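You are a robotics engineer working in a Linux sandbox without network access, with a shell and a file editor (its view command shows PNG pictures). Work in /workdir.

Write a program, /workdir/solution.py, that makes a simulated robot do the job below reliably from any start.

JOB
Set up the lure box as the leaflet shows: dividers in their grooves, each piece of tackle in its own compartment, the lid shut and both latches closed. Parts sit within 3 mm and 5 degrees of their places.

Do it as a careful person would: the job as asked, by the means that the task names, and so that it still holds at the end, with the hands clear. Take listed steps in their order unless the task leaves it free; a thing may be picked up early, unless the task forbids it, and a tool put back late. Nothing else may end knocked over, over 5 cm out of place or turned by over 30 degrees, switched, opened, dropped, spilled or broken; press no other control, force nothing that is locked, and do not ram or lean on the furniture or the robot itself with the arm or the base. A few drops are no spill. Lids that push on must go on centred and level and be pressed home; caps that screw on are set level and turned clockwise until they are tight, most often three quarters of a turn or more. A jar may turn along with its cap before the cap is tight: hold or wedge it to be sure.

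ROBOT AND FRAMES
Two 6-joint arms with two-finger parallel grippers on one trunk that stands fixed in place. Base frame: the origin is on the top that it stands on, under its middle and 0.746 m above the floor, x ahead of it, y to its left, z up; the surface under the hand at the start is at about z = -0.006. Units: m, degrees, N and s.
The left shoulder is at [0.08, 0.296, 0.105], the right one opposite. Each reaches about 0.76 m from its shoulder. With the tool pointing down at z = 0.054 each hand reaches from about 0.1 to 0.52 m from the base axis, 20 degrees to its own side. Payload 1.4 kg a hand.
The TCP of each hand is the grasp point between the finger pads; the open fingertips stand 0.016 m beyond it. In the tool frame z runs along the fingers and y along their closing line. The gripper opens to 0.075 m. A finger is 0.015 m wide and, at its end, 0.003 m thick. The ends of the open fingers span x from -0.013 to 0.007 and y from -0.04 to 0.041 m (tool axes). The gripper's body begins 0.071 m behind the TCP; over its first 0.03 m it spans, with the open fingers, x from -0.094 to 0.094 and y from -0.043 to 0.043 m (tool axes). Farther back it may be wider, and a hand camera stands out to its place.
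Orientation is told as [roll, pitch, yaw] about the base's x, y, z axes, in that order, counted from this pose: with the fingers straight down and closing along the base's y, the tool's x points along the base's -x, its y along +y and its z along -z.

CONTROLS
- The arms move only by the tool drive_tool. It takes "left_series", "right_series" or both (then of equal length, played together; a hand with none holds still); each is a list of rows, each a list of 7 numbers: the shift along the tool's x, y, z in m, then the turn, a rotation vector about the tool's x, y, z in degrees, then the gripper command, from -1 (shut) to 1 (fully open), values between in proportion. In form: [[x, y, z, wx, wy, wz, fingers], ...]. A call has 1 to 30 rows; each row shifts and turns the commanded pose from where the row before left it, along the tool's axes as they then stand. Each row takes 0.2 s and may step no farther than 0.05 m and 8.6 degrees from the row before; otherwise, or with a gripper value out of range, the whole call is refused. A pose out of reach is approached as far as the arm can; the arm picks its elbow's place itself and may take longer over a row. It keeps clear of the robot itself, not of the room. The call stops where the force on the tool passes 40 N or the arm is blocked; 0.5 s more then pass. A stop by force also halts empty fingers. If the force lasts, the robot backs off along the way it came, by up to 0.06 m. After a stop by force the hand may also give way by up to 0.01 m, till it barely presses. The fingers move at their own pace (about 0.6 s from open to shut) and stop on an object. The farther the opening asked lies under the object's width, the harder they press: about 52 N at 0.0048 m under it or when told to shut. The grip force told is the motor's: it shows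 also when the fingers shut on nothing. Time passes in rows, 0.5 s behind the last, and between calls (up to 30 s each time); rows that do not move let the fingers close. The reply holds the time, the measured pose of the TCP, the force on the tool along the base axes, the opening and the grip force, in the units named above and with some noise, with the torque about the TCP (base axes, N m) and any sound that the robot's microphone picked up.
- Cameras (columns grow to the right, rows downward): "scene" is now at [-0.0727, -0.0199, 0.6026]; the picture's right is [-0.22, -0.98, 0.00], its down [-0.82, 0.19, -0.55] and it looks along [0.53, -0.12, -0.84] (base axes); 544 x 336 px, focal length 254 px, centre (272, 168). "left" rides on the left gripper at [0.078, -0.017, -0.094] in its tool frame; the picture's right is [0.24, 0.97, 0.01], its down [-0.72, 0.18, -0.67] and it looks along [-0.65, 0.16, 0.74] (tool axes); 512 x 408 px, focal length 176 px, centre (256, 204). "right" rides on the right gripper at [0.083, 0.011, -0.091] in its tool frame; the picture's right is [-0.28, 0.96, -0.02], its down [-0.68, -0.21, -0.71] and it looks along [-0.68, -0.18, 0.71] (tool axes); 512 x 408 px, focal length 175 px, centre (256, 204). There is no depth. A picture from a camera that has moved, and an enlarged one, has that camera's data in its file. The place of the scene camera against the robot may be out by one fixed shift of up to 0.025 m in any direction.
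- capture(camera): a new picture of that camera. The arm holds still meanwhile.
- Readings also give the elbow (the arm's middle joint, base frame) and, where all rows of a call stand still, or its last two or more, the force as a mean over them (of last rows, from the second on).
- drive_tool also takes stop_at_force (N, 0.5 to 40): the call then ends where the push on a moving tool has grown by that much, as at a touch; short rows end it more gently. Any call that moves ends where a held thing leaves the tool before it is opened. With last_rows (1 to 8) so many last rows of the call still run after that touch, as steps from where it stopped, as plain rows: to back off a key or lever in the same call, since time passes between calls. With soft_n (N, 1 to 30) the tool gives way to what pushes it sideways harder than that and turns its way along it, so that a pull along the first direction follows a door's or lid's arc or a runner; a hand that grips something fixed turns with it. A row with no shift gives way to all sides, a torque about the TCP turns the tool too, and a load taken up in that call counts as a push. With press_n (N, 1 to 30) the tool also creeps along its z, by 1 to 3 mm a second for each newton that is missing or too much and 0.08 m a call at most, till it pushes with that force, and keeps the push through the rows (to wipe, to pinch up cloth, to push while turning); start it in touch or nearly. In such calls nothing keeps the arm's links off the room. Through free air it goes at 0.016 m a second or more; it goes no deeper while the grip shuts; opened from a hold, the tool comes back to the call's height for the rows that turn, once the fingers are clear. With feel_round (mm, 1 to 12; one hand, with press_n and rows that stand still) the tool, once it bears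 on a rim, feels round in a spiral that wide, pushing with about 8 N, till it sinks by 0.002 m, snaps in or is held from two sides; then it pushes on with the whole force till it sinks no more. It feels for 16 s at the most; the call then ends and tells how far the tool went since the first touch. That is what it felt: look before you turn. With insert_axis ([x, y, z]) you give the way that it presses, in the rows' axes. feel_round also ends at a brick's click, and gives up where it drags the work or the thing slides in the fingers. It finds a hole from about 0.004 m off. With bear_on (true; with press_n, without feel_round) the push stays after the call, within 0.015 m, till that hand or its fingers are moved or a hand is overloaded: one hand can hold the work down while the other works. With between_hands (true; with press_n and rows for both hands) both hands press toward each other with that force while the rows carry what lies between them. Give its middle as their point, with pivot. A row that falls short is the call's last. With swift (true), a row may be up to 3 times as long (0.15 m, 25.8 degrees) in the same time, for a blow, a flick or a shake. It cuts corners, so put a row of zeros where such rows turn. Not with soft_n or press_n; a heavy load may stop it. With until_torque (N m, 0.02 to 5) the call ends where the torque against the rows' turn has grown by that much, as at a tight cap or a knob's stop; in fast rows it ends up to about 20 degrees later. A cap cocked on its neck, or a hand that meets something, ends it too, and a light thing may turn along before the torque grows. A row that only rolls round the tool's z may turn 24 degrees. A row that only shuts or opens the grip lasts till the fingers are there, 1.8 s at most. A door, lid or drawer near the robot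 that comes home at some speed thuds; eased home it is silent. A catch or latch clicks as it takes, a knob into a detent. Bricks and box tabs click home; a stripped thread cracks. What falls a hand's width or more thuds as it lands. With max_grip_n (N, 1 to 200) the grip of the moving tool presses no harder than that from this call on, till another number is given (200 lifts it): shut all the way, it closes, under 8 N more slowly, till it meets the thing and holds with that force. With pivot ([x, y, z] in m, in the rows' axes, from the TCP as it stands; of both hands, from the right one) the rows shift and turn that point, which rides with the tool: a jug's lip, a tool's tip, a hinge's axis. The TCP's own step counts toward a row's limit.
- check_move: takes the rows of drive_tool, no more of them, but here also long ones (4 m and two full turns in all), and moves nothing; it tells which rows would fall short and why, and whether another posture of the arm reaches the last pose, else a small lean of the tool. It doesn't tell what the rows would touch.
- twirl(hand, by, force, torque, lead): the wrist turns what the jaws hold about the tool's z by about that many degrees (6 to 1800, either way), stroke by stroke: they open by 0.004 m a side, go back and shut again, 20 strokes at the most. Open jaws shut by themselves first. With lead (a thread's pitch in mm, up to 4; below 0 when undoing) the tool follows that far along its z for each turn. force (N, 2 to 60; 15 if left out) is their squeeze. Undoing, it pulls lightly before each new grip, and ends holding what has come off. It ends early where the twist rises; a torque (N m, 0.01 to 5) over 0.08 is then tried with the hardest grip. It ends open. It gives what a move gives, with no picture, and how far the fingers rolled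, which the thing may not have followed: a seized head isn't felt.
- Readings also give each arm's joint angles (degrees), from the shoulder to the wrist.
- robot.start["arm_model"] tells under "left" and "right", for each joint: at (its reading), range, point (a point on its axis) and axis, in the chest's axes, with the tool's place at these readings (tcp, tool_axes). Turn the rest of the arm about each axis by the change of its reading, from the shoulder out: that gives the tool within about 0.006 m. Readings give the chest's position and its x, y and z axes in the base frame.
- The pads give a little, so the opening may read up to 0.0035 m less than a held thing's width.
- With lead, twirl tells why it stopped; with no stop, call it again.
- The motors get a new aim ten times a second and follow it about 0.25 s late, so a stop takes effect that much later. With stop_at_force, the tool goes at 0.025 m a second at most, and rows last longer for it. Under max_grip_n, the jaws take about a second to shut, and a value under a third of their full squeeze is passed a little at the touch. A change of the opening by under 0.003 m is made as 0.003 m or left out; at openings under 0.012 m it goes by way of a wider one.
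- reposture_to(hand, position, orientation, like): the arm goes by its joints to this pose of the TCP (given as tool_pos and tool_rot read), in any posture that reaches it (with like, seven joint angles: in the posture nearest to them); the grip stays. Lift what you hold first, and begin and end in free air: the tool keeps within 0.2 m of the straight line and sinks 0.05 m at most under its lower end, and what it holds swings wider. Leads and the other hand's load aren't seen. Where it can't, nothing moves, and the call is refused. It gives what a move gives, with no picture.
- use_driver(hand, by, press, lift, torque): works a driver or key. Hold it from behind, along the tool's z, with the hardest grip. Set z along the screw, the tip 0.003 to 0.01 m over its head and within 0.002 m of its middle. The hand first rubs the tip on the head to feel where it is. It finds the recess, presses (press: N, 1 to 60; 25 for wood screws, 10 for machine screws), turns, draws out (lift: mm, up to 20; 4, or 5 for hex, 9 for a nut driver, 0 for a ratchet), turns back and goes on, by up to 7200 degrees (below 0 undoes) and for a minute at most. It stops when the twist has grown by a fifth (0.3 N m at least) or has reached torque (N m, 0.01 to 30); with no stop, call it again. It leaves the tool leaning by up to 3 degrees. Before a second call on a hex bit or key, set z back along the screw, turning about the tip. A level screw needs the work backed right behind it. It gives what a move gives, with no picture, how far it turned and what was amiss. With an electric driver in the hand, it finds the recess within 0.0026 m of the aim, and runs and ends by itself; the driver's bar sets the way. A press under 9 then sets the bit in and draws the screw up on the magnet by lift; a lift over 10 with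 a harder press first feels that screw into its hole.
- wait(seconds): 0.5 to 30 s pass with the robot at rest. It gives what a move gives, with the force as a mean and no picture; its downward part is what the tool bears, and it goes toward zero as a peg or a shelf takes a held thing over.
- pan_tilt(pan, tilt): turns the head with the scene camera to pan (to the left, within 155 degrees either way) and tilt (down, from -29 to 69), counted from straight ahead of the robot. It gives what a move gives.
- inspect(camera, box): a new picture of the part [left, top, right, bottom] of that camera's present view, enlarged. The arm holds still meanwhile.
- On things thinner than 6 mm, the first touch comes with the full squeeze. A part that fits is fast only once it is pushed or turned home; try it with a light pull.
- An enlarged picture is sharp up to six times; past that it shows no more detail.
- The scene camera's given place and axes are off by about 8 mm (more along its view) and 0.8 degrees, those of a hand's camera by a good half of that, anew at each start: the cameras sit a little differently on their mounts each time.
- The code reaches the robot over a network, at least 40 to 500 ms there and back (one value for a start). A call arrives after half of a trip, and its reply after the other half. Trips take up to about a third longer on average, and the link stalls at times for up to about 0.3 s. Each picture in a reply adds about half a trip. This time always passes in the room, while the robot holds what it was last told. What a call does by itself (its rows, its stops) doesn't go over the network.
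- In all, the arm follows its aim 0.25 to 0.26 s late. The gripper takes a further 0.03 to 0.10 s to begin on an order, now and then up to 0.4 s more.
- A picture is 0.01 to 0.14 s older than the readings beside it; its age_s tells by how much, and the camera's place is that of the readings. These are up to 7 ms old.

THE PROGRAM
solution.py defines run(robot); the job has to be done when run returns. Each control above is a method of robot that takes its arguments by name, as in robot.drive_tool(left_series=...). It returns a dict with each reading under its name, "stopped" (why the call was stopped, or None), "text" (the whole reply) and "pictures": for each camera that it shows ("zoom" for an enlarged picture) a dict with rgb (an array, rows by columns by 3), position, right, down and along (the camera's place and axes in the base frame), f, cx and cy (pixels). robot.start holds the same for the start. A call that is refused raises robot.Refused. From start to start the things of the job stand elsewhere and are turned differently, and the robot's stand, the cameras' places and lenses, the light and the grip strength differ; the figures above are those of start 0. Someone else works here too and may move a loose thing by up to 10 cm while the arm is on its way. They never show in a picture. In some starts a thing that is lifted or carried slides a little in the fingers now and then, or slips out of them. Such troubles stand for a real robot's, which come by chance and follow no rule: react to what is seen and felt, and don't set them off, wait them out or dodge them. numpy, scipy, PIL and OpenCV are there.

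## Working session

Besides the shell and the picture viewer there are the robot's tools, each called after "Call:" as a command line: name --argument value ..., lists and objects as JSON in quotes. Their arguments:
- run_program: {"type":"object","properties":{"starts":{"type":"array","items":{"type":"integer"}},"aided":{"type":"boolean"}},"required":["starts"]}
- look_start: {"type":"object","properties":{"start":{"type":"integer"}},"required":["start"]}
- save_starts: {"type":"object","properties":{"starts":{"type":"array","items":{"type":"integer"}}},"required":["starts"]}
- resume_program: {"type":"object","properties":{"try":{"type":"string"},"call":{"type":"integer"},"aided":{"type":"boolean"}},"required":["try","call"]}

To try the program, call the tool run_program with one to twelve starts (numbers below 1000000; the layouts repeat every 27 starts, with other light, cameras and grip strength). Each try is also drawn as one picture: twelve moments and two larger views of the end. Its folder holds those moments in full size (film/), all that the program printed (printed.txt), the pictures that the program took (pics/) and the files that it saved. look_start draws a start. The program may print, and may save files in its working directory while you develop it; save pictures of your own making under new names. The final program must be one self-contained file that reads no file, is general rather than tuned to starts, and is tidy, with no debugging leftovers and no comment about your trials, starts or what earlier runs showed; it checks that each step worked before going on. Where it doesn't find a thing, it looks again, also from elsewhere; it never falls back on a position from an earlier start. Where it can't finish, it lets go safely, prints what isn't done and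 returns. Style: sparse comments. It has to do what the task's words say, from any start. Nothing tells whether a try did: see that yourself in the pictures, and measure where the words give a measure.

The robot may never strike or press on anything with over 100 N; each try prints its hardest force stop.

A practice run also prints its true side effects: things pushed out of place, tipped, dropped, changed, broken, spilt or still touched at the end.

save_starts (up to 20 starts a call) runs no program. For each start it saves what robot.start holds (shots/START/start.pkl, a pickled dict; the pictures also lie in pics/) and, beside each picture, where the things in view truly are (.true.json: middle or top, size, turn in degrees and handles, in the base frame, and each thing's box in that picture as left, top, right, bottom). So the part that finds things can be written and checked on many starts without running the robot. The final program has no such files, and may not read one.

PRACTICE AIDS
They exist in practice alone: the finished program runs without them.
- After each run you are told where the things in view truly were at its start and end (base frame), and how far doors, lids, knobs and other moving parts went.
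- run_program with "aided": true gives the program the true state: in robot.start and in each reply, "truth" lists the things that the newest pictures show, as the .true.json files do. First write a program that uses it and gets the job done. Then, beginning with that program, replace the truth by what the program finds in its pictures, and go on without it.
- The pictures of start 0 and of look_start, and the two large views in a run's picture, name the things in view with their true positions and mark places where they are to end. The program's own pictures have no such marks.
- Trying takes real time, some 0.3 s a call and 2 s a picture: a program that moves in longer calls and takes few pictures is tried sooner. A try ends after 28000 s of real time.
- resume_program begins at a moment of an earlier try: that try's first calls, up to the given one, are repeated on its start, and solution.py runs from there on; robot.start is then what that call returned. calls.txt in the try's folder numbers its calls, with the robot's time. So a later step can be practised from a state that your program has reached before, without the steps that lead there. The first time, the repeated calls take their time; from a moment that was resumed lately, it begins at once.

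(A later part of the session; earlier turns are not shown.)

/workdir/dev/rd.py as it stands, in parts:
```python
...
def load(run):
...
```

Call:
run_program --starts '[437,438,439,440,441,442,443,444,445]'

```text
start 437: the program ran to its end; ended at 1379 s after 932 calls; force stops 0; side effects: none; picture: runs/049_start437/film.png
truly, at the start (base frame, m): lure box middle [0.278, 0.109, 0.016], turned 99.0 degrees; divider middle [0.441, -0.135, 0.019], turned -4.0 degrees; divider middle [0.475, -0.137, 0.019], turned -4.0 degrees; divider middle [0.509, -0.14, 0.019], turned -4.0 degrees; divider middle [0.542, -0.142, 0.019], turned -4.0 degrees; divider middle [0.576, -0.145, 0.019], turned -4.0 degrees; divider middle [0.61, -0.148, 0.019], turned -4.0 degrees; round bobber middle [0.717, -0.149, 0.01], turned -128.0 degrees; split shot tub middle [0.428, -0.041, 0.007], turned 84.0 degrees; round bobber middle [0.219, -0.198, 0.01], turned 117.0 degrees; swivel tub middle [0.117, -0.18, 0.007], turned -101.0 degrees; leader spool middle [0.37, -0.236, 0.002], turned 12.0 degrees; small crankbait middle [0.006, 0.134, 0.002], turned -82.0 degrees; small crankbait middle [0.293, -0.129, 0.002], turned -16.0 degrees; small crankbait middle [0.105, -0.105, 0.002], turned 99.0 degrees; right lure box latch middle [0.368, 0.199, 0.021], turned to 70.0 degrees (shut 0.0, open 70.0)
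truly, at the end (base frame, m): lure box middle [0.246, 0.046, 0.016], turned 97.0 degrees; divider middle [0.295, -0.037, 0.017], turned -83.0 degrees; divider middle [0.289, 0.007, 0.017], turned -83.0 degrees; divider middle [0.284, 0.05, 0.017], turned -83.0 degrees; divider middle [0.278, 0.094, 0.017], turned -83.0 degrees; divider middle [0.195, 0.084, 0.017], turned 97.0 degrees; divider middle [0.206, -0.004, 0.017], turned 97.0 degrees; round bobber middle [0.297, -0.06, 0.014], turned 0.0 degrees; split shot tub middle [0.291, -0.015, 0.011], turned -179.0 degrees; round bobber middle [0.286, 0.027, 0.014], turned -147.0 degrees; swivel tub middle [0.281, 0.071, 0.011], turned -20.0 degrees; leader spool middle [0.274, 0.138, 0.006], turned 128.0 degrees; small crankbait middle [0.006, 0.134, 0.002], turned -82.0 degrees; small crankbait middle [0.293, -0.129, 0.002], turned -16.0 degrees; small crankbait middle [0.105, -0.105, 0.002], turned 99.0 degrees; right lure box latch middle [0.338, 0.133, 0.021], turned to 70.0 degrees (shut 0.0, open 70.0)
truly, parts that move: right lure box latch turns from 0 (shut) to 70 (open) degrees: 70 at the start, 70 to 70 on the way, 70 at the end; lure box lid turns from 0 (shut) to 130 (open) degrees: 130 at the start, 130 to 130 on the way, 130 at the end; left lure box latch turns from 0 (shut) to 70 (open) degrees: 70 at the start, 70 to 70 on the way, 70 at the end
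Could not stow the orange crankbait: the orange crankbait is out of reach.
Not done: stow the orange crankbait; stow the blue crankbait; stow the white crankbait; put the box back; put the divider block back; check the filled box; put the box back; put the divider block back; shut the lid; close the left latch; close the right latch.
END 1613 270 334

start 438: the program ran to its end; ended at 1145 s after 730 calls; force stops 0; side effects: none; picture: runs/049_start438/film.png
truly, at the start (base frame, m): lure box middle [0.347, -0.108, 0.018], turned -54.0 degrees; divider middle [0.31, -0.347, 0.021], turned -42.0 degrees; divider middle [0.342, -0.362, 0.021], turned -43.0 degrees; divider middle [0.369, -0.384, 0.021], turned -42.0 degrees; divider middle [0.386, -0.415, 0.021], turned -42.0 degrees; divider middle [0.412, -0.438, 0.021], turned -42.0 degrees; divider middle [0.437, -0.461, 0.021], turned -42.0 degrees; split shot tub middle [0.268, -0.313, 0.009], turned -9.0 degrees; round bobber middle [0.491, -0.284, 0.012], turned -109.0 degrees; swivel tub middle [0.584, -0.21, 0.009], turned -110.0 degrees; leader spool middle [0.203, -0.239, 0.004], turned -19.0 degrees; small crankbait middle [0.181, -0.008, 0.004], turned -124.0 degrees; small crankbait middle [0.11, 0.08, 0.004], turned -49.0 degrees; small crankbait middle [0.161, 0.169, 0.004], turned 133.0 degrees; right lure box latch middle [0.307, -0.228, 0.024], turned to 70.0 degrees (shut 0.0, open 70.0); divider block middle [0.373, -0.403, 0.004], turned -42.0 degrees
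truly, at the end (base frame, m): lure box middle [0.348, -0.106, 0.018], turned -54.0 degrees; divider middle [0.359, -0.044, 0.019], turned -54.0 degrees; divider middle [0.266, -0.057, 0.019], turned -54.0 degrees; divider middle [0.41, -0.115, 0.019], turned -54.0 degrees; divider middle [0.317, -0.128, 0.019], turned -54.0 degrees; divider middle [0.291, -0.093, 0.019], turned -54.0 degrees; divider middle [0.343, -0.164, 0.019], turned -54.0 degrees; round bobber middle [0.253, -0.039, 0.016], turned -3.0 degrees; split shot tub middle [0.279, -0.075, 0.013], turned 89.0 degrees; round bobber middle [0.304, -0.111, 0.016], turned 17.0 degrees; swivel tub middle [0.33, -0.147, 0.013], turned -179.0 degrees; leader spool middle [0.369, -0.199, 0.008], turned -60.0 degrees; small crankbait middle [0.334, -0.009, 0.008], turned -54.0 degrees; small crankbait middle [0.384, -0.081, 0.008], turned -55.0 degrees; small crankbait middle [0.435, -0.152, 0.008], turned -55.0 degrees
truly, parts that move: right lure box latch turns from 0 (shut) to 70 (open) degrees: 70 at the start, -0 to 70 on the way, -0 at the end; lure box lid turns from 0 (shut) to 130 (open) degrees: 130 at the start, 84.8 to 130 on the way, 84.8 at the end; left lure box latch turns from 0 (shut) to 70 (open) degrees: 70 at the start, -0 to 70 on the way, -0 at the end
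END 1394 172 353

start 439: the program ran to its end; ended at 1417 s after 687 calls; force stops 0; side effects: none; picture: runs/049_start439/film.png
truly, at the start (base frame, m): lure box middle [0.346, -0.062, 0.013], turned -42.0 degrees; divider middle [0.43, -0.313, 0.016], turned -39.0 degrees; divider middle [0.456, -0.334, 0.016], turned -39.0 degrees; divider middle [0.483, -0.356, 0.016], turned -39.0 degrees; divider middle [0.509, -0.377, 0.016], turned -39.0 degrees; divider middle [0.536, -0.399, 0.016], turned -39.0 degrees; divider middle [0.562, -0.42, 0.016], turned -39.0 degrees; round bobber middle [0.495, -0.186, 0.007], turned -95.0 degrees; split shot tub middle [0.304, -0.251, 0.004], turned -120.0 degrees; round bobber middle [0.625, -0.296, 0.007], turned -123.0 degrees; swivel tub middle [0.611, -0.167, 0.004], turned -134.0 degrees; leader spool middle [0.03, -0.158, -0.001], turned 153.0 degrees; small crankbait middle [0.199, -0.117, -0.001], turned 140.0 degrees; small crankbait middle [0.155, 0.089, -0.001], turned -100.0 degrees; small crankbait middle [0.343, 0.179, -0.001], turned 163.0 degrees; right lure box latch middle [0.333, -0.188, 0.018], turned to 70.0 degrees (shut 0.0, open 70.0)
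truly, at the end (base frame, m): lure box middle [0.346, -0.06, 0.013], turned -42.0 degrees; divider middle [0.319, -0.088, 0.014], turned -42.0 degrees; divider middle [0.287, -0.059, 0.014], turned -42.0 degrees; divider middle [0.254, -0.029, 0.014], turned -42.0 degrees; divider middle [0.352, -0.117, 0.014], turned -42.0 degrees; divider middle [0.343, 0.003, 0.014], turned -42.0 degrees; divider middle [0.409, -0.055, 0.014], turned -42.0 degrees; round bobber middle [0.237, -0.014, 0.011], turned 41.0 degrees; split shot tub middle [0.27, -0.044, 0.008], turned -163.0 degrees; round bobber middle [0.304, -0.073, 0.011], turned -166.0 degrees; swivel tub middle [0.337, -0.103, 0.008], turned -177.0 degrees; leader spool middle [0.386, -0.147, 0.003], turned 126.0 degrees; small crankbait middle [0.309, 0.031, 0.003], turned -42.0 degrees; small crankbait middle [0.376, -0.028, 0.003], turned -42.0 degrees; small crankbait middle [0.44, -0.086, 0.003], turned -42.0 degrees
truly, parts that move: right lure box latch turns from 0 (shut) to 70 (open) degrees: 70 at the start, -0 to 70 on the way, -0 at the end; lure box lid turns from 0 (shut) to 130 (open) degrees: 130 at the start, 83.7 to 130 on the way, 83.7 at the end; left lure box latch turns from 0 (shut) to 70 (open) degrees: 70 at the start, -0 to 70 on the way, -0 at the end
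END 1525 192 326

start 440: the program ran to its end; ended at 1947 s after 976 calls; force stops 0; side effects: none; picture: runs/049_start440/film.png
truly, at the start (base frame, m): lure box middle [0.335, -0.082, 0.022], turned 50.0 degrees; divider middle [0.426, -0.294, 0.025], turned -37.0 degrees; divider middle [0.453, -0.315, 0.025], turned -37.0 degrees; divider middle [0.481, -0.335, 0.025], turned -37.0 degrees; divider middle [0.508, -0.355, 0.025], turned -37.0 degrees; divider middle [0.535, -0.376, 0.025], turned -37.0 degrees; divider middle [0.562, -0.396, 0.025], turned -37.0 degrees; round bobber middle [0.291, -0.284, 0.017], turned 21.0 degrees; split shot tub middle [0.498, -0.17, 0.014], turned -163.0 degrees; round bobber middle [0.417, -0.436, 0.017], turned 143.0 degrees; swivel tub middle [0.149, 0.003, 0.014], turned 104.0 degrees; leader spool middle [0.646, -0.326, 0.009], turned -34.0 degrees; small crankbait middle [0.215, 0.026, 0.009], turned -38.0 degrees; small crankbait middle [0.223, 0.18, 0.009], turned -156.0 degrees; small crankbait middle [0.167, -0.294, 0.009], turned 41.0 degrees; left lure box latch middle [0.364, -0.206, 0.028], turned to 70.0 degrees (shut 0.0, open 70.0)
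truly, at the end (base frame, m): lure box middle [0.356, -0.088, 0.022], turned 41.0 degrees; divider middle [0.348, -0.146, 0.023], turned 41.0 degrees; divider middle [0.315, -0.175, 0.023], turned 41.0 degrees; divider middle [0.381, -0.116, 0.023], turned 41.0 degrees; divider middle [0.415, -0.088, 0.023], turned -139.0 degrees; divider middle [0.293, -0.084, 0.023], turned 41.0 degrees; divider middle [0.359, -0.026, 0.023], turned 41.0 degrees; round bobber middle [0.297, -0.191, 0.021], turned 61.0 degrees; split shot tub middle [0.331, -0.159, 0.018], turned -121.0 degrees; round bobber middle [0.365, -0.133, 0.021], turned -84.0 degrees; swivel tub middle [0.396, -0.104, 0.018], turned 100.0 degrees; leader spool middle [0.448, -0.058, 0.013], turned -54.0 degrees; small crankbait middle [0.255, -0.107, 0.014], turned 42.0 degrees; small crankbait middle [0.324, -0.048, 0.014], turned 43.0 degrees; small crankbait middle [0.387, 0.012, 0.014], turned 41.0 degrees
truly, parts that move: left lure box latch turns from 0 (shut) to 70 (open) degrees: 70 at the start, -0 to 70 on the way, -0 at the end; lure box lid turns from 0 (shut) to 130 (open) degrees: 130 at the start, 88.5 to 130 on the way, 88.5 at the end; right lure box latch turns from 0 (shut) to 70 (open) degrees: 70 at the start, -0 to 70 on the way, -0 at the end
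END 2155 388 328

start 441: the program ran to its end; ended at 1968 s after 968 calls; force stops 0; side effects: none; picture: runs/049_start441/film.png
truly, at the start (base frame, m): lure box middle [0.311, -0.098, 0.016], turned -50.0 degrees; divider middle [0.492, -0.238, 0.019], turned -40.0 degrees; divider middle [0.518, -0.259, 0.019], turned -40.0 degrees; divider middle [0.531, -0.293, 0.019], turned -40.0 degrees; divider middle [0.57, -0.303, 0.019], turned -40.0 degrees; divider middle [0.596, -0.325, 0.019], turned -40.0 degrees; divider middle [0.622, -0.347, 0.019], turned -40.0 degrees; round bobber middle [0.428, -0.007, 0.011], turned 4.0 degrees; split shot tub middle [0.437, -0.375, 0.008], turned 59.0 degrees; round bobber middle [0.629, -0.214, 0.011], turned -62.0 degrees; swivel tub middle [0.328, -0.34, 0.008], turned 132.0 degrees; leader spool middle [0.19, 0.146, 0.003], turned -86.0 degrees; small crankbait middle [0.043, -0.134, 0.003], turned -10.0 degrees; small crankbait middle [0.199, -0.171, 0.003], turned 152.0 degrees; small crankbait middle [0.031, 0.138, 0.003], turned -93.0 degrees; lure box lid middle [0.423, -0.004, 0.105], turned to 130.0 degrees (shut 0.0, open 130.0)
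truly, at the end (base frame, m): lure box middle [0.318, -0.079, 0.016], turned -50.0 degrees; divider middle [0.26, -0.069, 0.017], turned -51.0 degrees; divider middle [0.232, -0.035, 0.017], turned -50.0 degrees; divider middle [0.288, -0.103, 0.017], turned -51.0 degrees; divider middle [0.325, -0.016, 0.017], turned -51.0 degrees; divider middle [0.316, -0.138, 0.017], turned -50.0 degrees; divider middle [0.381, -0.084, 0.017], turned -50.0 degrees; round bobber middle [0.218, -0.017, 0.015], turned 97.0 degrees; split shot tub middle [0.246, -0.053, 0.012], turned -171.0 degrees; round bobber middle [0.273, -0.086, 0.015], turned 7.0 degrees; swivel tub middle [0.302, -0.119, 0.012], turned -97.0 degrees; leader spool middle [0.346, -0.172, 0.007], turned -17.0 degrees; small crankbait middle [0.297, 0.014, 0.007], turned -51.0 degrees; small crankbait middle [0.354, -0.054, 0.007], turned -49.0 degrees; small crankbait middle [0.408, -0.121, 0.007], turned -50.0 degrees
truly, parts that move: lure box lid turns from 0 (shut) to 130 (open) degrees: 130 at the start, 94.1 to 130 on the way, 94.1 at the end; right lure box latch turns from 0 (shut) to 70 (open) degrees: 70 at the start, -0 to 70 on the way, -0 at the end; left lure box latch turns from 0 (shut) to 70 (open) degrees: 70 at the start, 0 to 70 on the way, 0 at the end
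END 2069 348 324

start 442: the program ran to its end; ended at 1394 s after 819 calls; force stops 0; side effects: none; picture: runs/049_start442/film.png
truly, at the start (base frame, m): lure box middle [0.332, -0.058, 0.014], turned -45.0 degrees; divider middle [0.398, -0.317, 0.017], turned -8.0 degrees; divider middle [0.431, -0.322, 0.017], turned -8.0 degrees; divider middle [0.465, -0.327, 0.017], turned -8.0 degrees; divider middle [0.499, -0.332, 0.017], turned -8.0 degrees; divider middle [0.532, -0.336, 0.017], turned -8.0 degrees; divider middle [0.566, -0.341, 0.017], turned -8.0 degrees; split shot tub middle [0.499, -0.202, 0.005], turned -178.0 degrees; round bobber middle [0.652, -0.364, 0.008], turned 139.0 degrees; swivel tub middle [0.296, -0.335, 0.005], turned -121.0 degrees; leader spool middle [0.174, -0.187, 0.0], turned 37.0 degrees; small crankbait middle [0.038, -0.096, 0.0], turned 31.0 degrees; small crankbait middle [0.216, 0.207, 0.0], turned 123.0 degrees; small crankbait middle [0.18, 0.101, 0.0], turned 47.0 degrees; divider block middle [0.481, -0.329, 0.0], turned -8.0 degrees; right lure box latch middle [0.313, -0.184, 0.02], turned to 70.0 degrees (shut 0.0, open 70.0)
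truly, at the end (base frame, m): lure box middle [0.333, -0.056, 0.014], turned -45.0 degrees; divider middle [0.243, -0.021, 0.015], turned -45.0 degrees; divider middle [0.274, -0.052, 0.015], turned 135.0 degrees; divider middle [0.337, -0.114, 0.015], turned -44.0 degrees; divider middle [0.306, -0.084, 0.015], turned -45.0 degrees; divider middle [0.333, 0.007, 0.015], turned -45.0 degrees; divider middle [0.396, -0.055, 0.015], turned -45.0 degrees; round bobber middle [0.227, -0.008, 0.012], turned 3.0 degrees; split shot tub middle [0.258, -0.037, 0.009], turned 137.0 degrees; round bobber middle [0.289, -0.069, 0.012], turned 123.0 degrees; swivel tub middle [0.32, -0.099, 0.009], turned -166.0 degrees; leader spool middle [0.369, -0.145, 0.004], turned 82.0 degrees; small crankbait middle [0.301, 0.037, 0.004], turned -43.0 degrees; small crankbait middle [0.363, -0.026, 0.004], turned -44.0 degrees; small crankbait middle [0.425, -0.088, 0.004], turned -45.0 degrees
truly, parts that move: right lure box latch turns from 0 (shut) to 70 (open) degrees: 70 at the start, -0 to 70 on the way, -0 at the end; lure box lid turns from 0 (shut) to 130 (open) degrees: 130 at the start, 95.6 to 130 on the way, 95.6 at the end; left lure box latch turns from 0 (shut) to 70 (open) degrees: 70 at the start, -0 to 70 on the way, -0 at the end
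END 1593 194 268

start 443: the program ran to its end; ended at 1335 s after 770 calls; force stops 0; side effects: none; picture: runs/049_start443/film.png
truly, at the start (base frame, m): lure box middle [0.437, -0.117, 0.015], turned 41.0 degrees; divider middle [0.485, -0.335, 0.018], turned -88.0 degrees; divider middle [0.486, -0.369, 0.018], turned -88.0 degrees; divider middle [0.487, -0.403, 0.018], turned -88.0 degrees; divider middle [0.488, -0.437, 0.018], turned -88.0 degrees; divider middle [0.489, -0.471, 0.018], turned -88.0 degrees; divider middle [0.49, -0.505, 0.018], turned -88.0 degrees; round bobber middle [0.579, -0.604, 0.009], turned -54.0 degrees; split shot tub middle [0.36, -0.474, 0.006], turned -163.0 degrees; round bobber middle [0.182, -0.203, 0.009], turned 144.0 degrees; swivel tub middle [0.557, -0.375, 0.006], turned -126.0 degrees; leader spool middle [0.59, -0.283, 0.001], turned 156.0 degrees; small crankbait middle [0.279, -0.024, 0.001], turned 157.0 degrees; small crankbait middle [0.209, -0.057, 0.001], turned -31.0 degrees; small crankbait middle [0.129, -0.034, 0.001], turned -70.0 degrees; lure box lid middle [0.341, -0.005, 0.104], turned to 130.0 degrees (shut 0.0, open 130.0)
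truly, at the end (base frame, m): lure box middle [0.425, -0.121, 0.015], turned 25.0 degrees; divider middle [0.401, -0.174, 0.016], turned -155.0 degrees; divider middle [0.441, -0.156, 0.016], turned -155.0 degrees; divider middle [0.481, -0.138, 0.016], turned -155.0 degrees; divider middle [0.366, -0.099, 0.016], turned 25.0 degrees; divider middle [0.361, -0.193, 0.016], turned -155.0 degrees; divider middle [0.446, -0.062, 0.016], turned 25.0 degrees; round bobber middle [0.341, -0.203, 0.013], turned -15.0 degrees; split shot tub middle [0.38, -0.184, 0.01], turned -138.0 degrees; round bobber middle [0.422, -0.167, 0.013], turned 169.0 degrees; swivel tub middle [0.462, -0.147, 0.01], turned -101.0 degrees; leader spool middle [0.523, -0.119, 0.005], turned 90.0 degrees; small crankbait middle [0.326, -0.119, 0.005], turned 24.0 degrees; small crankbait middle [0.407, -0.081, 0.005], turned 25.0 degrees; small crankbait middle [0.489, -0.045, 0.005], turned 24.0 degrees
truly, parts that move: lure box lid turns from 0 (shut) to 130 (open) degrees: 130 at the start, 74.8 to 130 on the way, 74.8 at the end; left lure box latch turns from 0 (shut) to 70 (open) degrees: 70 at the start, -0 to 70 on the way, -0 at the end; right lure box latch turns from 0 (shut) to 70 (open) degrees: 70 at the start, -0 to 70 on the way, -0 at the end
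END 1656 286 328

start 444: the program ran to its end; ended at 1342 s after 798 calls; force stops 0; side effects: none; picture: runs/049_start444/film.png
truly, at the start (base frame, m): lure box middle [0.278, 0.016, 0.016], turned -15.0 degrees; divider middle [0.434, -0.163, 0.019], turned 5.0 degrees; divider middle [0.467, -0.16, 0.019], turned 5.0 degrees; divider middle [0.501, -0.157, 0.019], turned 5.0 degrees; divider middle [0.535, -0.154, 0.019], turned 5.0 degrees; divider middle [0.569, -0.151, 0.019], turned 5.0 degrees; divider middle [0.603, -0.148, 0.019], turned 5.0 degrees; round bobber middle [0.502, -0.324, 0.011], turned 70.0 degrees; split shot tub middle [0.458, -0.297, 0.008], turned 46.0 degrees; round bobber middle [0.72, -0.185, 0.011], turned -35.0 degrees; swivel tub middle [0.141, 0.171, 0.008], turned 91.0 degrees; leader spool middle [0.344, -0.204, 0.003], turned -130.0 degrees; small crankbait middle [0.279, -0.199, 0.003], turned -121.0 degrees; small crankbait middle [-0.024, 0.106, 0.003], turned 157.0 degrees; small crankbait middle [0.102, -0.14, 0.003], turned 11.0 degrees; lure box lid middle [0.315, 0.158, 0.105], turned to 130.0 degrees (shut 0.0, open 130.0)
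truly, at the end (base frame, m): lure box middle [0.279, 0.016, 0.016], turned -15.0 degrees; divider middle [0.226, -0.01, 0.017], turned 165.0 degrees; divider middle [0.184, 0.001, 0.017], turned 165.0 degrees; divider middle [0.268, -0.022, 0.017], turned 165.0 degrees; divider middle [0.311, -0.032, 0.017], turned -15.0 degrees; divider middle [0.248, 0.07, 0.017], turned -15.0 degrees; divider middle [0.333, 0.049, 0.017], turned -15.0 degrees; round bobber middle [0.163, 0.006, 0.015], turned -124.0 degrees; split shot tub middle [0.204, -0.005, 0.012], turned 32.0 degrees; round bobber middle [0.249, -0.016, 0.015], turned 160.0 degrees; swivel tub middle [0.29, -0.026, 0.012], turned -14.0 degrees; leader spool middle [0.354, -0.043, 0.007], turned -54.0 degrees; small crankbait middle [0.206, 0.08, 0.007], turned -14.0 degrees; small crankbait middle [0.291, 0.057, 0.007], turned -15.0 degrees; small crankbait middle [0.374, 0.034, 0.007], turned -15.0 degrees; lure box lid middle [0.279, 0.018, 0.041], turned to -0.0 degrees (shut 0.0, open 130.0)
truly, parts that move: lure box lid turns from 0 (shut) to 130 (open) degrees: 130 at the start, -0 to 130 on the way, -0 at the end; right lure box latch turns from 0 (shut) to 70 (open) degrees: 70 at the start, -0 to 70 on the way, -0 at the end; left lure box latch turns from 0 (shut) to 70 (open) degrees: 70 at the start, -0 to 70 on the way, -0 at the end
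END 1497 206 324

start 445: the program ran to its end; ended at 1226 s after 431 calls; force stops 0; side effects: none; picture: runs/049_start445/film.png
truly, at the start (base frame, m): lure box middle [0.283, -0.579, 0.016], turned -93.0 degrees; divider middle [0.07, -0.755, 0.019], turned -113.0 degrees; divider middle [0.056, -0.786, 0.019], turned -113.0 degrees; divider middle [0.043, -0.817, 0.019], turned -113.0 degrees; divider middle [0.029, -0.848, 0.019], turned -113.0 degrees; divider middle [0.016, -0.88, 0.019], turned -113.0 degrees; divider middle [0.002, -0.911, 0.019], turned -113.0 degrees; round bobber middle [0.411, -0.738, 0.011], turned -3.0 degrees; split shot tub middle [0.333, -0.807, 0.008], turned 66.0 degrees; round bobber middle [0.166, -0.743, 0.011], turned 80.0 degrees; leader spool middle [0.229, -0.808, 0.003], turned -5.0 degrees; small crankbait middle [0.307, -0.39, 0.003], turned -166.0 degrees; small crankbait middle [0.102, -0.489, 0.003], turned 41.0 degrees; small crankbait middle [0.225, -0.251, 0.003], turned 117.0 degrees; lure lower shell middle [0.268, 0.277, 0.018], turned -96.0 degrees; treble hook middle [0.291, 0.459, 0.003], turned -102.0 degrees
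truly, at the end (base frame, m): lure box middle [0.283, -0.579, 0.016], turned -93.0 degrees; divider middle [0.07, -0.755, 0.019], turned -113.0 degrees; divider middle [0.056, -0.786, 0.019], turned -113.0 degrees; divider middle [0.043, -0.817, 0.019], turned -113.0 degrees; divider middle [0.029, -0.848, 0.019], turned -113.0 degrees; divider middle [0.016, -0.88, 0.019], turned -113.0 degrees; divider middle [0.002, -0.911, 0.019], turned -113.0 degrees; round bobber middle [0.166, -0.743, 0.011], turned 80.0 degrees; swivel tub middle [0.171, -0.379, 0.008], turned 85.0 degrees; leader spool middle [0.229, -0.808, 0.003], turned -5.0 degrees; small crankbait middle [0.307, -0.39, 0.003], turned -166.0 degrees; small crankbait middle [0.102, -0.489, 0.003], turned 41.0 degrees; small crankbait middle [0.225, -0.251, 0.003], turned 117.0 degrees; lure lower shell middle [0.268, 0.277, 0.018], turned -96.0 degrees; treble hook middle [0.291, 0.459, 0.003], turned -102.0 degrees; lead weight middle [0.314, 0.082, 0.005], turned -96.0 degrees
truly, parts that move: left lure box latch turns from 0 (shut) to 70 (open) degrees: 70 at the start, 70 to 70 on the way, 70 at the end; lure box lid turns from 0 (shut) to 130 (open) degrees: 130 at the start, 130 to 130 on the way, 130 at the end; right lure box latch turns from 0 (shut) to 70 (open) degrees: 70 at the start, 70 to 70 on the way, 70 at the end
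Could not fit divider 1: the divider is out of reach.
Not done: fit divider 1; fit divider 2; fit divider 3; fit divider 4; fit divider 5; fit divider 6; check the dividers; stow the red bobber; stow the split shot tub; stow the yellow bobber; stow the swivel tub; stow the leader spool; stow the orange crankbait; stow the blue crankbait; stow the white crankbait; put the box back; put the divider block back; check the filled box; put the box back; put the divider block back; shut the lid; close the left latch; close the right latch.
END 1806 792 413
```

```bash
cd /workdir && python3 dev/st.py 049 2>&1 | head -80; grep -n "==" runs/049_start437/out.txt | head -40; tail -n 60 runs/049_start437/out.txt | cut -c1-220
```

```text
437 929 | d4@139 SLIDE:box 5 | d5@189 SLIDE:rack  | d6@236 SLIDE:box 8 SLIDE:box 9 | rb@310 T:red bobber is not where it was | ls@538 T: hand gets no good view of box many T:ader spool is not where it was SLIDE:box 3 | oc@791 NO:+ T:ange crankbait is out of reach NO:+ T:ange crankbait is out of reach NO:+ T:ange crankbait is out of reach many NO:+ T:ange crankbait is out of reach NO:+ T:ange crankbait is out of reach NO:+ T:ange crankbait is out of reach NO:+ T:ange crankbait is out of reach NO:+ T:ange crankbait is out of reach NO:+ T:ange crankbait is out of reach NO:+ T:ange crankbait is out of reach NO:+ T:ange crankbait is out of reach NO:+ T:ange crankbait is out of reach FAILED:
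438 727 | st@384 T:t shot tub is not where it was | sl@672 H:thud | ll@695 H:click+
439 684 | st@348 T:swivel tub is not where it was | sl@625 H:thud | ll@647 H:click+
440 973 | yb@298 T:low bobber is not where it was+ many | st@379 SLIDE:box 7 | ls@532 T:d not get hold of leader spool many T:ader spool is not where it was SLIDE:box - SHORT: NO:+ | oc@684 SLIDE:box 8+ | sl@924 H:thud | ll@944 H:click+
441 965 | d4@137 T:divider is not where it was | rb@232 SLIDE:box 0 T:red bobber is not where it was SLIDE:box 6 T:ingers did not get hold of box many SLIDE:box 7 T:ingers did not get hold of box SLIDE:box 7 | bb@875 SLIDE:box 9 | sl@910 H:thud | ll@939 H:click+
442 816 | d6@226 SLIDE:rack  | bc@641 T: crankbait is not where it was | sl@763 H:thud | ll@785 H:click+
443 767 | ls@404 SLIDE:box 8 | oc@454 SLIDE:box 5 | bb@634 SLIDE:box 6++ | ll@734 H:click+
444 795 | d5@168 SLIDE:rack  | yb@388 many | bb@706 SLIDE:rack  | sl@741 H:thud | ll@763 H:click+
445 428 | d1@205 T:dividers are not to be seen T:divider is not where it was T:viders are not where they were+ many NO:+ T:divider is out of reach NO:+ T:divider is out of reach NO:+ T:divider is out of reach NO:+ T:divider is out of reach NO:+ T:divider is out of reach NO:+ T:divider is out of reach NO:+ T:divider is out of reach NO:+ T:divider is out of reach FAILED:
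1:0 0 == raise the arms
2:2 9 == find the box and the parts
29:55 81 == fit divider 1
47:81 120 == fit divider 2
67:105 160 == fit divider 3
85:131 201 == fit divider 4
113:181 300 == fit divider 5
144:228 406 == fit divider 6
182:290 527 == check the dividers
191:298 534 == stow the red bobber
229:364 643 == stow the split shot tub
249:401 688 == stow the yellow bobber
269:436 735 == stow the swivel tub
297:470 776 == stow the leader spool
449:783 1255 == stow the orange crankbait
500:929 1375 == move the hands clear
769 1239 box right 0.584 0.586 [-0.2  0.1 -0.   0.   0.   0.2]
770 1239 seat leader spool 0.357 [ 1.5 -1.3  0.1  0.   0.   0. ] 
770 1239 take leader spool 4.594 right (-15, 0, 0, 270) 5.061 moved [-0.2  0.6  0.   0.   0.   0.2] 
775 1247 gripped None 0.002 54.600 [-6.5, -12.4, -0.1]
778 1251 near [-0.7   -0.385  1.726]
779 1252 set [-1.099 -0.249 -0.65 ]
782 1255 box right 0.580 0.580 [ 0.4  0.1 -0.   0.   0.   0.1]
783 1255 seat leader spool 0.369 [-0.7 -1.4  0.1  0.   0.   0. ] 
783 1255 == stow the orange crankbait
783 1255 plan orange crankbait -inf 14.000 -inf
785 1268 go right [-125.    0.   65.   75.    0.    0.] 22 None
791 1269 NO SLIDE box
797 1274 NO SLIDE rack
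797 1274 TROUBLE the orange crankbait is out of reach
797 1274 plan orange crankbait -inf 14.000 -inf
803 1279 NO SLIDE box
809 1283 NO SLIDE rack
809 1283 TROUBLE the orange crankbait is out of reach
809 1283 plan orange crankbait -inf 14.000 -inf
815 1288 NO SLIDE box
821 1292 NO SLIDE rack
821 1292 TROUBLE the orange crankbait is out of reach
821 1292 plan orange crankbait -inf 14.000 -inf
827 1298 NO SLIDE box
833 1302 NO SLIDE rack
833 1302 TROUBLE the orange crankbait is out of reach
833 1302 plan orange crankbait -inf 14.000 -inf
839 1307 NO SLIDE box
845 1311 NO SLIDE rack
845 1311 TROUBLE the orange crankbait is out of reach
845 1311 plan orange crankbait -inf 14.000 -inf
851 1316 NO SLIDE box
857 1320 NO SLIDE rack
857 1320 TROUBLE the orange crankbait is out of reach
857 1320 plan orange crankbait -inf 14.000 -inf
863 1325 NO SLIDE box
869 1329 NO SLIDE rack
869 1329 TROUBLE the orange crankbait is out of reach
869 1329 plan orange crankbait -inf 14.000 -inf
875 1334 NO SLIDE box
881 1339 NO SLIDE rack
881 1339 TROUBLE the orange crankbait is out of reach
881 1339 plan orange crankbait -inf 14.000 -inf
887 1344 NO SLIDE box
893 1348 NO SLIDE rack
893 1348 TROUBLE the orange crankbait is out of reach
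893 1348 plan orange crankbait -inf 14.000 -inf
899 1353 NO SLIDE box
905 1357 NO SLIDE rack
905 1357 TROUBLE the orange crankbait is out of reach
905 1357 plan orange crankbait -inf 14.000 -inf
911 1362 NO SLIDE box
917 1366 NO SLIDE rack
917 1366 TROUBLE the orange crankbait is out of reach
917 1366 plan orange crankbait -inf 14.000 -inf
923 1371 NO SLIDE box
929 1375 NO SLIDE rack
929 1375 TROUBLE the orange crankbait is out of reach
929 1375 FAILED stow the orange crankbait the orange crankbait is out of reach
929 1375 == move the hands clear
```

View /workdir/runs/049_start437/film.png

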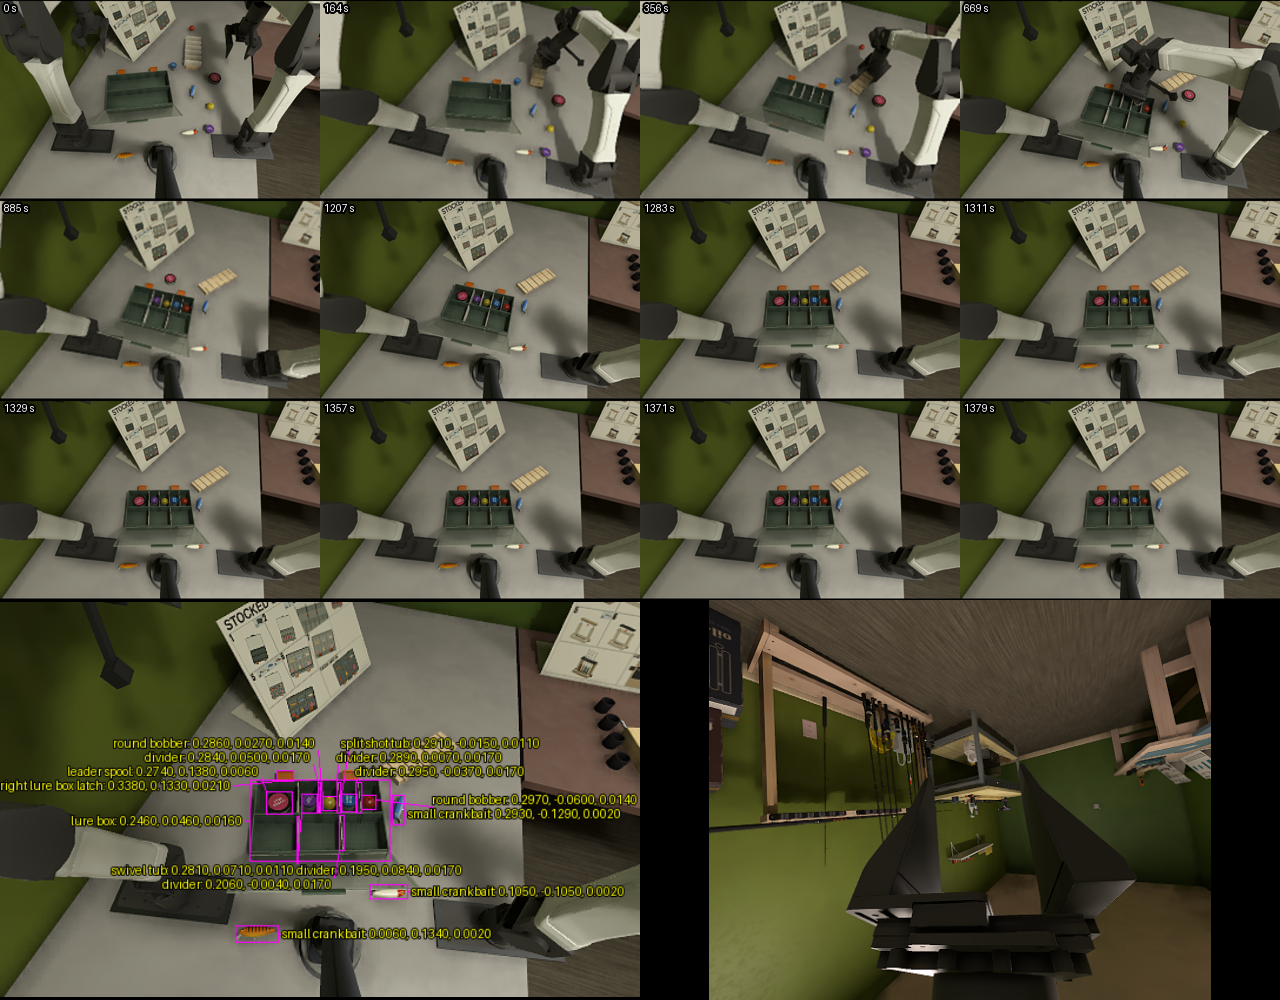

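View /workdir/runs/049_start445/film.png

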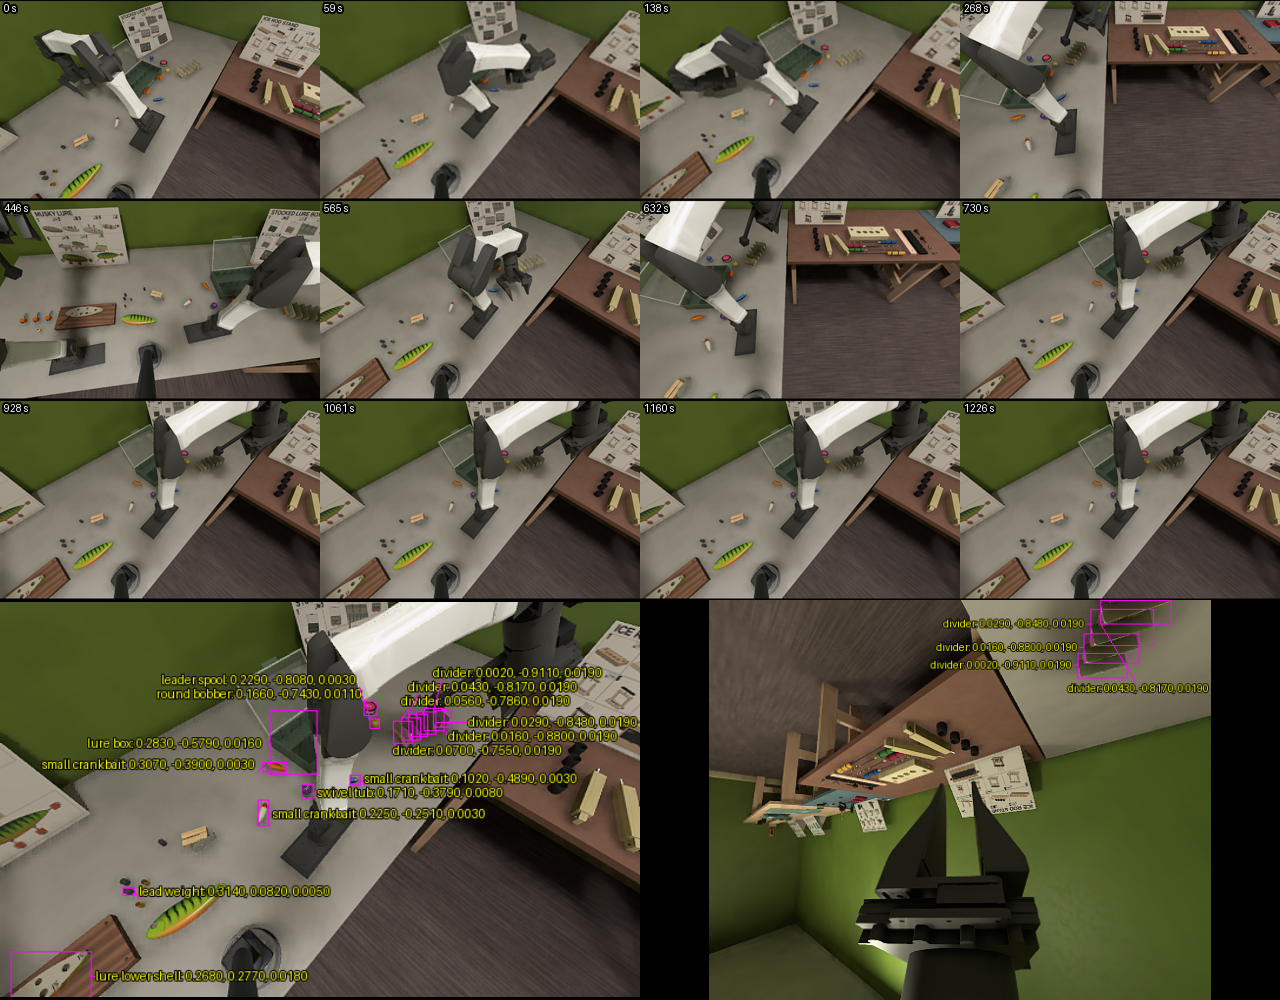

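```bash
cd /workdir && ls shots | wc -l && cat dev/layouts.py && ls shots/108 shots/108/pics && python3 -c "
import json;d=json.load(open('shots/108/pics/000_scene.true.json'));print(type(d));print(json.dumps(d)[:900])"; du -sh shots
```

```text
73
from lib import *
import pickle,os
S=sorted(int(s) for s in os.listdir('/workdir/shots'))
def boxof(T):
    t=[t for t in T if t['name']=='lure box']
    return pose([*t[0]['centre'][:2],t[0]['foot_top_z'][0]],rz(t[0]['yaw']))@pose([0,0.002,0]) if t else None
TT={s:truth.things(s) for s in S}
out={}
for s in S:
    B=boxof(TT[s])
    if B is None: print('nobox',s); continue
    items=[]
    for s2 in [s]+[k for k in S if k%27==s%27 and k!=s]:
        B2=boxof(TT[s2])
        if B2 is None: continue
        for t in TT[s2]:
            if 'size' not in t or t['name']=='lure box': continue
            P=B@inv(B2)@pose(t['centre'],rz(t['yaw']))
            n={'divider':6,'round bobber':2,'small crankbait':3}.get(t['name'],1); same=[p for nm,p in items if nm==t['name']]
            if len(same)<n and all(norm(p[:3,3]-P[:3,3])>0.02 for p in same): items.append((t['name'],P))
    out[s]=dict(B=B,items=items)
pickle.dump(out,open('dev/layouts.pkl','wb'))
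ims=[]
for s in [s for s in out if s>=108][:40]:
    o=out[s]; im=np.full((300,220,3),255,np.uint8); B=o['B']
    px=lambda p:(int(60+p[0]*190),int(115-p[1]*190))
    for b in ARM_BASE.values(): cv2.circle(im,px(b),int(.5*190),(200,200,200)); cv2.circle(im,px(b),6,(0,0,0),-1)
    cv2.circle(im,px([0,0]),7,(90,90,90),-1)
    cv2.fillConvexPoly(im,np.array([px(apply(B,[x,y,0])) for x,y in((-.135,-.085),(.135,-.085),(.135,.085),(-.135,.085))]),(60,90,60))
    cv2.polylines(im,[np.array([px(apply(B,[x,y,0])) for x,y in((-.135,.2),(.135,.2),(.135,.085),(-.135,.085))])],1,(160,190,160))
    for nm,P in o['items']:
        if nm=='divider': cv2.line(im,px(apply(P,[0,-.04,0])),px(apply(P,[0,.04,0])),(0,0,0))
        elif 'crank' in nm: cv2.line(im,px(apply(P,[-.035,0,0])),px(apply(P,[.035,0,0])),(0,120,255),2)
        elif 'block' not in nm: cv2.circle(im,px(P[:3,3]),5 if 'spool' in nm else 3,(0,0,255) if 'bob' in nm else (255,0,0) if 'tub' in nm else (255,0,255),-1)
    cv2.putText(im,'%d n%d'%(s,len(o['items'])),(2,12),0,0.4,(0,0,0)); ims.append(im)
mont(ims,8,'pics/a.png')
d=lambda p,side: np.hypot(*(p[:2]-ARM_BASE[side][:2]))
for nm in ('divider','crank','tub','bobber','spool'):
    print(nm,np.percentile([max([min(d(P[:3,3],'right'),d(P[:3,3],'left')) for n,P in o['items'] if nm in n] or [0]) for o in out.values()],[25,50,75,90,97,100]).round(3),
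      'min',np.percentile([min([d(P[:3,3],'right') for n,P in o['items'] if nm in n] or [1]) for o in out.values()],[0,3,10,25]).round(3))
print('div right',np.percentile([max([d(P[:3,3],'right') for n,P in o['items'] if 'divider' in n] or [0]) for o in out.values()],[25,50,75,90,97,100]).round(3))
pl=[[x,y,0] for x in(-.11,.088) for y in(-.042,.042)]
print('box',np.percentile([max(d(p,'right') for p in apply(o['B'],pl)) for o in out.values()],[0,25,50,75,90,97,100]).round(3),np.percentile([min(d(p,'right') for p in apply(o['B'],pl)) for o in out.values()],[0,3,25,50,100]).round(3))
print('base in box frame',np.array([apply(inv(o['B']),ARM_BASE['right'])[:2] for o in out.values()]).round(2).tolist())
shots/108:
pics
start.pkl

shots/108/pics:
000_left.json
000_left.png
000_left.true.json
000_right.json
000_right.png
000_right.true.json
000_scene.json
000_scene.png
000_scene.true.json
<class 'dict'>
{"time_s": 0.0, "things": [{"name": "lure box", "centre": [0.358, -0.045, 0.013], "size": [0.27, 0.177, 0.045], "yaw": 4.0, "tilt": 0, "foot_top_z": [-0.009, 0.036], "box": [238, 111, 312, 201]}, {"name": "divider", "centre": [0.463, -0.333, 0.016], "size": [0.003, 0.079, 0.039], "yaw": -30.0, "tilt": 3, "foot_top_z": [-0.003, 0.036], "box": [345, 110, 372, 126]}, {"name": "divider", "centre": [0.492, -0.35, 0.016], "size": [0.003, 0.079, 0.039], "yaw": -30.0, "tilt": 3, "foot_top_z": [-0.003, 0.036], "box": [350, 103, 374, 117]}, {"name": "divider", "centre": [0.522, -0.367, 0.016], "size": [0.003, 0.079, 0.039], "yaw": -30.0, "tilt": 3, "foot_top_z": [-0.003, 0.036], "box": [352, 97, 373, 109]}, {"name": "divider", "centre": [0.551, -0.384, 0.016], "size": [0.003, 0.079, 0.039], "yaw": -30.0, "tilt": 3, "foot_top_z": [-0.003, 0.036], "box": [353, 90, 374, 102]}, {"name": "divider",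 "ce
188M	shots
```

Call:
save_starts --starts '[2700,2701,2702,2703,2704,2705,2706,2707,2708,2709,2710,2711,2712,2713,2714,2715,2716,2717,2718,2719]'

```text
shots/2700: start.pkl, pics/000_scene.true.json, pics/000_right.true.json, pics/000_left.true.json
shots/2701: start.pkl, pics/000_scene.true.json, pics/000_right.true.json, pics/000_left.true.json
shots/2702: start.pkl, pics/000_scene.true.json, pics/000_right.true.json, pics/000_left.true.json
shots/2703: start.pkl, pics/000_scene.true.json, pics/000_right.true.json, pics/000_left.true.json
shots/2704: start.pkl, pics/000_scene.true.json, pics/000_right.true.json, pics/000_left.true.json
shots/2705: start.pkl, pics/000_scene.true.json, pics/000_right.true.json, pics/000_left.true.json
shots/2706: start.pkl, pics/000_scene.true.json, pics/000_right.true.json, pics/000_left.true.json
shots/2707: start.pkl, pics/000_scene.true.json, pics/000_right.true.json, pics/000_left.true.json
shots/2708: start.pkl, pics/000_scene.true.json, pics/000_right.true.json, pics/000_left.true.json
shots/2709: start.pkl, pics/000_scene.true.json, pics/000_right.true.json, pics/000_left.true.json
shots/2710: start.pkl, pics/000_scene.true.json, pics/000_right.true.json, pics/000_left.true.json
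shots/2711: start.pkl, pics/000_scene.true.json, pics/000_right.true.json, pics/000_left.true.json
shots/2712: start.pkl, pics/000_scene.true.json, pics/000_right.true.json, pics/000_left.true.json
shots/2713: start.pkl, pics/000_scene.true.json, pics/000_right.true.json, pics/000_left.true.json
shots/2714: start.pkl, pics/000_scene.true.json, pics/000_right.true.json, pics/000_left.true.json
shots/2715: start.pkl, pics/000_scene.true.json, pics/000_right.true.json, pics/000_left.true.json
shots/2716: start.pkl, pics/000_scene.true.json, pics/000_right.true.json, pics/000_left.true.json
shots/2717: start.pkl, pics/000_scene.true.json, pics/000_right.true.json, pics/000_left.true.json
shots/2718: start.pkl, pics/000_scene.true.json, pics/000_right.true.json, pics/000_left.true.json
shots/2719: start.pkl, pics/000_scene.true.json, pics/000_right.true.json, pics/000_left.true.json
```

Call:
save_starts --starts '[2720,2721,2722,2723,2724,2725,2726,2727,2728,2729,2730,2731,2732,2733,2734,2735,2736,2737,2738,2739]'

```text
shots/2720: start.pkl, pics/000_scene.true.json, pics/000_right.true.json, pics/000_left.true.json
shots/2721: start.pkl, pics/000_scene.true.json, pics/000_right.true.json, pics/000_left.true.json
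shots/2722: start.pkl, pics/000_scene.true.json, pics/000_right.true.json, pics/000_left.true.json
shots/2723: start.pkl, pics/000_scene.true.json, pics/000_right.true.json, pics/000_left.true.json
shots/2724: start.pkl, pics/000_scene.true.json, pics/000_right.true.json, pics/000_left.true.json
shots/2725: start.pkl, pics/000_scene.true.json, pics/000_right.true.json, pics/000_left.true.json
shots/2726: start.pkl, pics/000_scene.true.json, pics/000_right.true.json, pics/000_left.true.json
shots/2727: start.pkl, pics/000_scene.true.json, pics/000_right.true.json, pics/000_left.true.json
shots/2728: start.pkl, pics/000_scene.true.json, pics/000_right.true.json, pics/000_left.true.json
shots/2729: start.pkl, pics/000_scene.true.json, pics/000_right.true.json, pics/000_left.true.json
shots/2730: start.pkl, pics/000_scene.true.json, pics/000_right.true.json, pics/000_left.true.json
shots/2731: start.pkl, pics/000_scene.true.json, pics/000_right.true.json, pics/000_left.true.json
shots/2732: start.pkl, pics/000_scene.true.json, pics/000_right.true.json, pics/000_left.true.json
shots/2733: start.pkl, pics/000_scene.true.json, pics/000_right.true.json, pics/000_left.true.json
shots/2734: start.pkl, pics/000_scene.true.json, pics/000_right.true.json, pics/000_left.true.json
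shots/2735: start.pkl, pics/000_scene.true.json, pics/000_right.true.json, pics/000_left.true.json
shots/2736: start.pkl, pics/000_scene.true.json, pics/000_right.true.json, pics/000_left.true.json
shots/2737: start.pkl, pics/000_scene.true.json, pics/000_right.true.json, pics/000_left.true.json
shots/2738: start.pkl, pics/000_scene.true.json, pics/000_right.true.json, pics/000_left.true.json
shots/2739: start.pkl, pics/000_scene.true.json, pics/000_right.true.json, pics/000_left.true.json
```

Call:
save_starts --starts '[2740,2741,2742,2743,2744,2745,2746,2747,2748,2749,2750,2751,2752,2753,2754,2755,2756,2757,2758,2759]'

```text
shots/2740: start.pkl, pics/000_scene.true.json, pics/000_right.true.json, pics/000_left.true.json
shots/2741: start.pkl, pics/000_scene.true.json, pics/000_right.true.json, pics/000_left.true.json
shots/2742: start.pkl, pics/000_scene.true.json, pics/000_right.true.json, pics/000_left.true.json
shots/2743: start.pkl, pics/000_scene.true.json, pics/000_right.true.json, pics/000_left.true.json
shots/2744: start.pkl, pics/000_scene.true.json, pics/000_right.true.json, pics/000_left.true.json
shots/2745: start.pkl, pics/000_scene.true.json, pics/000_right.true.json, pics/000_left.true.json
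shots/2746: start.pkl, pics/000_scene.true.json, pics/000_right.true.json, pics/000_left.true.json
shots/2747: start.pkl, pics/000_scene.true.json, pics/000_right.true.json, pics/000_left.true.json
shots/2748: start.pkl, pics/000_scene.true.json, pics/000_right.true.json, pics/000_left.true.json
shots/2749: start.pkl, pics/000_scene.true.json, pics/000_right.true.json, pics/000_left.true.json
shots/2750: start.pkl, pics/000_scene.true.json, pics/000_right.true.json, pics/000_left.true.json
shots/2751: start.pkl, pics/000_scene.true.json, pics/000_right.true.json, pics/000_left.true.json
shots/2752: start.pkl, pics/000_scene.true.json, pics/000_right.true.json, pics/000_left.true.json
shots/2753: start.pkl, pics/000_scene.true.json, pics/000_right.true.json, pics/000_left.true.json
shots/2754: start.pkl, pics/000_scene.true.json, pics/000_right.true.json, pics/000_left.true.json
shots/2755: start.pkl, pics/000_scene.true.json, pics/000_right.true.json, pics/000_left.true.json
shots/2756: start.pkl, pics/000_scene.true.json, pics/000_right.true.json, pics/000_left.true.json
shots/2757: start.pkl, pics/000_scene.true.json, pics/000_right.true.json, pics/000_left.true.json
shots/2758: start.pkl, pics/000_scene.true.json, pics/000_right.true.json, pics/000_left.true.json
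shots/2759: start.pkl, pics/000_scene.true.json, pics/000_right.true.json, pics/000_left.true.json
```

Call:
save_starts --starts '[2760,2761,2762,2763,2764,2765,2766,2767,2768,2769,2770,2771,2772,2773,2774,2775,2776,2777,2778,2779]'

```text
shots/2760: start.pkl, pics/000_scene.true.json, pics/000_right.true.json, pics/000_left.true.json
shots/2761: start.pkl, pics/000_scene.true.json, pics/000_right.true.json, pics/000_left.true.json
shots/2762: start.pkl, pics/000_scene.true.json, pics/000_right.true.json, pics/000_left.true.json
shots/2763: start.pkl, pics/000_scene.true.json, pics/000_right.true.json, pics/000_left.true.json
shots/2764: start.pkl, pics/000_scene.true.json, pics/000_right.true.json, pics/000_left.true.json
shots/2765: start.pkl, pics/000_scene.true.json, pics/000_right.true.json, pics/000_left.true.json
shots/2766: start.pkl, pics/000_scene.true.json, pics/000_right.true.json, pics/000_left.true.json
shots/2767: start.pkl, pics/000_scene.true.json, pics/000_right.true.json, pics/000_left.true.json
shots/2768: start.pkl, pics/000_scene.true.json, pics/000_right.true.json, pics/000_left.true.json
shots/2769: start.pkl, pics/000_scene.true.json, pics/000_right.true.json, pics/000_left.true.json
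shots/2770: start.pkl, pics/000_scene.true.json, pics/000_right.true.json, pics/000_left.true.json
shots/2771: start.pkl, pics/000_scene.true.json, pics/000_right.true.json, pics/000_left.true.json
shots/2772: start.pkl, pics/000_scene.true.json, pics/000_right.true.json, pics/000_left.true.json
shots/2773: start.pkl, pics/000_scene.true.json, pics/000_right.true.json, pics/000_left.true.json
shots/2774: start.pkl, pics/000_scene.true.json, pics/000_right.true.json, pics/000_left.true.json
shots/2775: start.pkl, pics/000_scene.true.json, pics/000_right.true.json, pics/000_left.true.json
shots/2776: start.pkl, pics/000_scene.true.json, pics/000_right.true.json, pics/000_left.true.json
shots/2777: start.pkl, pics/000_scene.true.json, pics/000_right.true.json, pics/000_left.true.json
shots/2778: start.pkl, pics/000_scene.true.json, pics/000_right.true.json, pics/000_left.true.json
shots/2779: start.pkl, pics/000_scene.true.json, pics/000_right.true.json, pics/000_left.true.json
```

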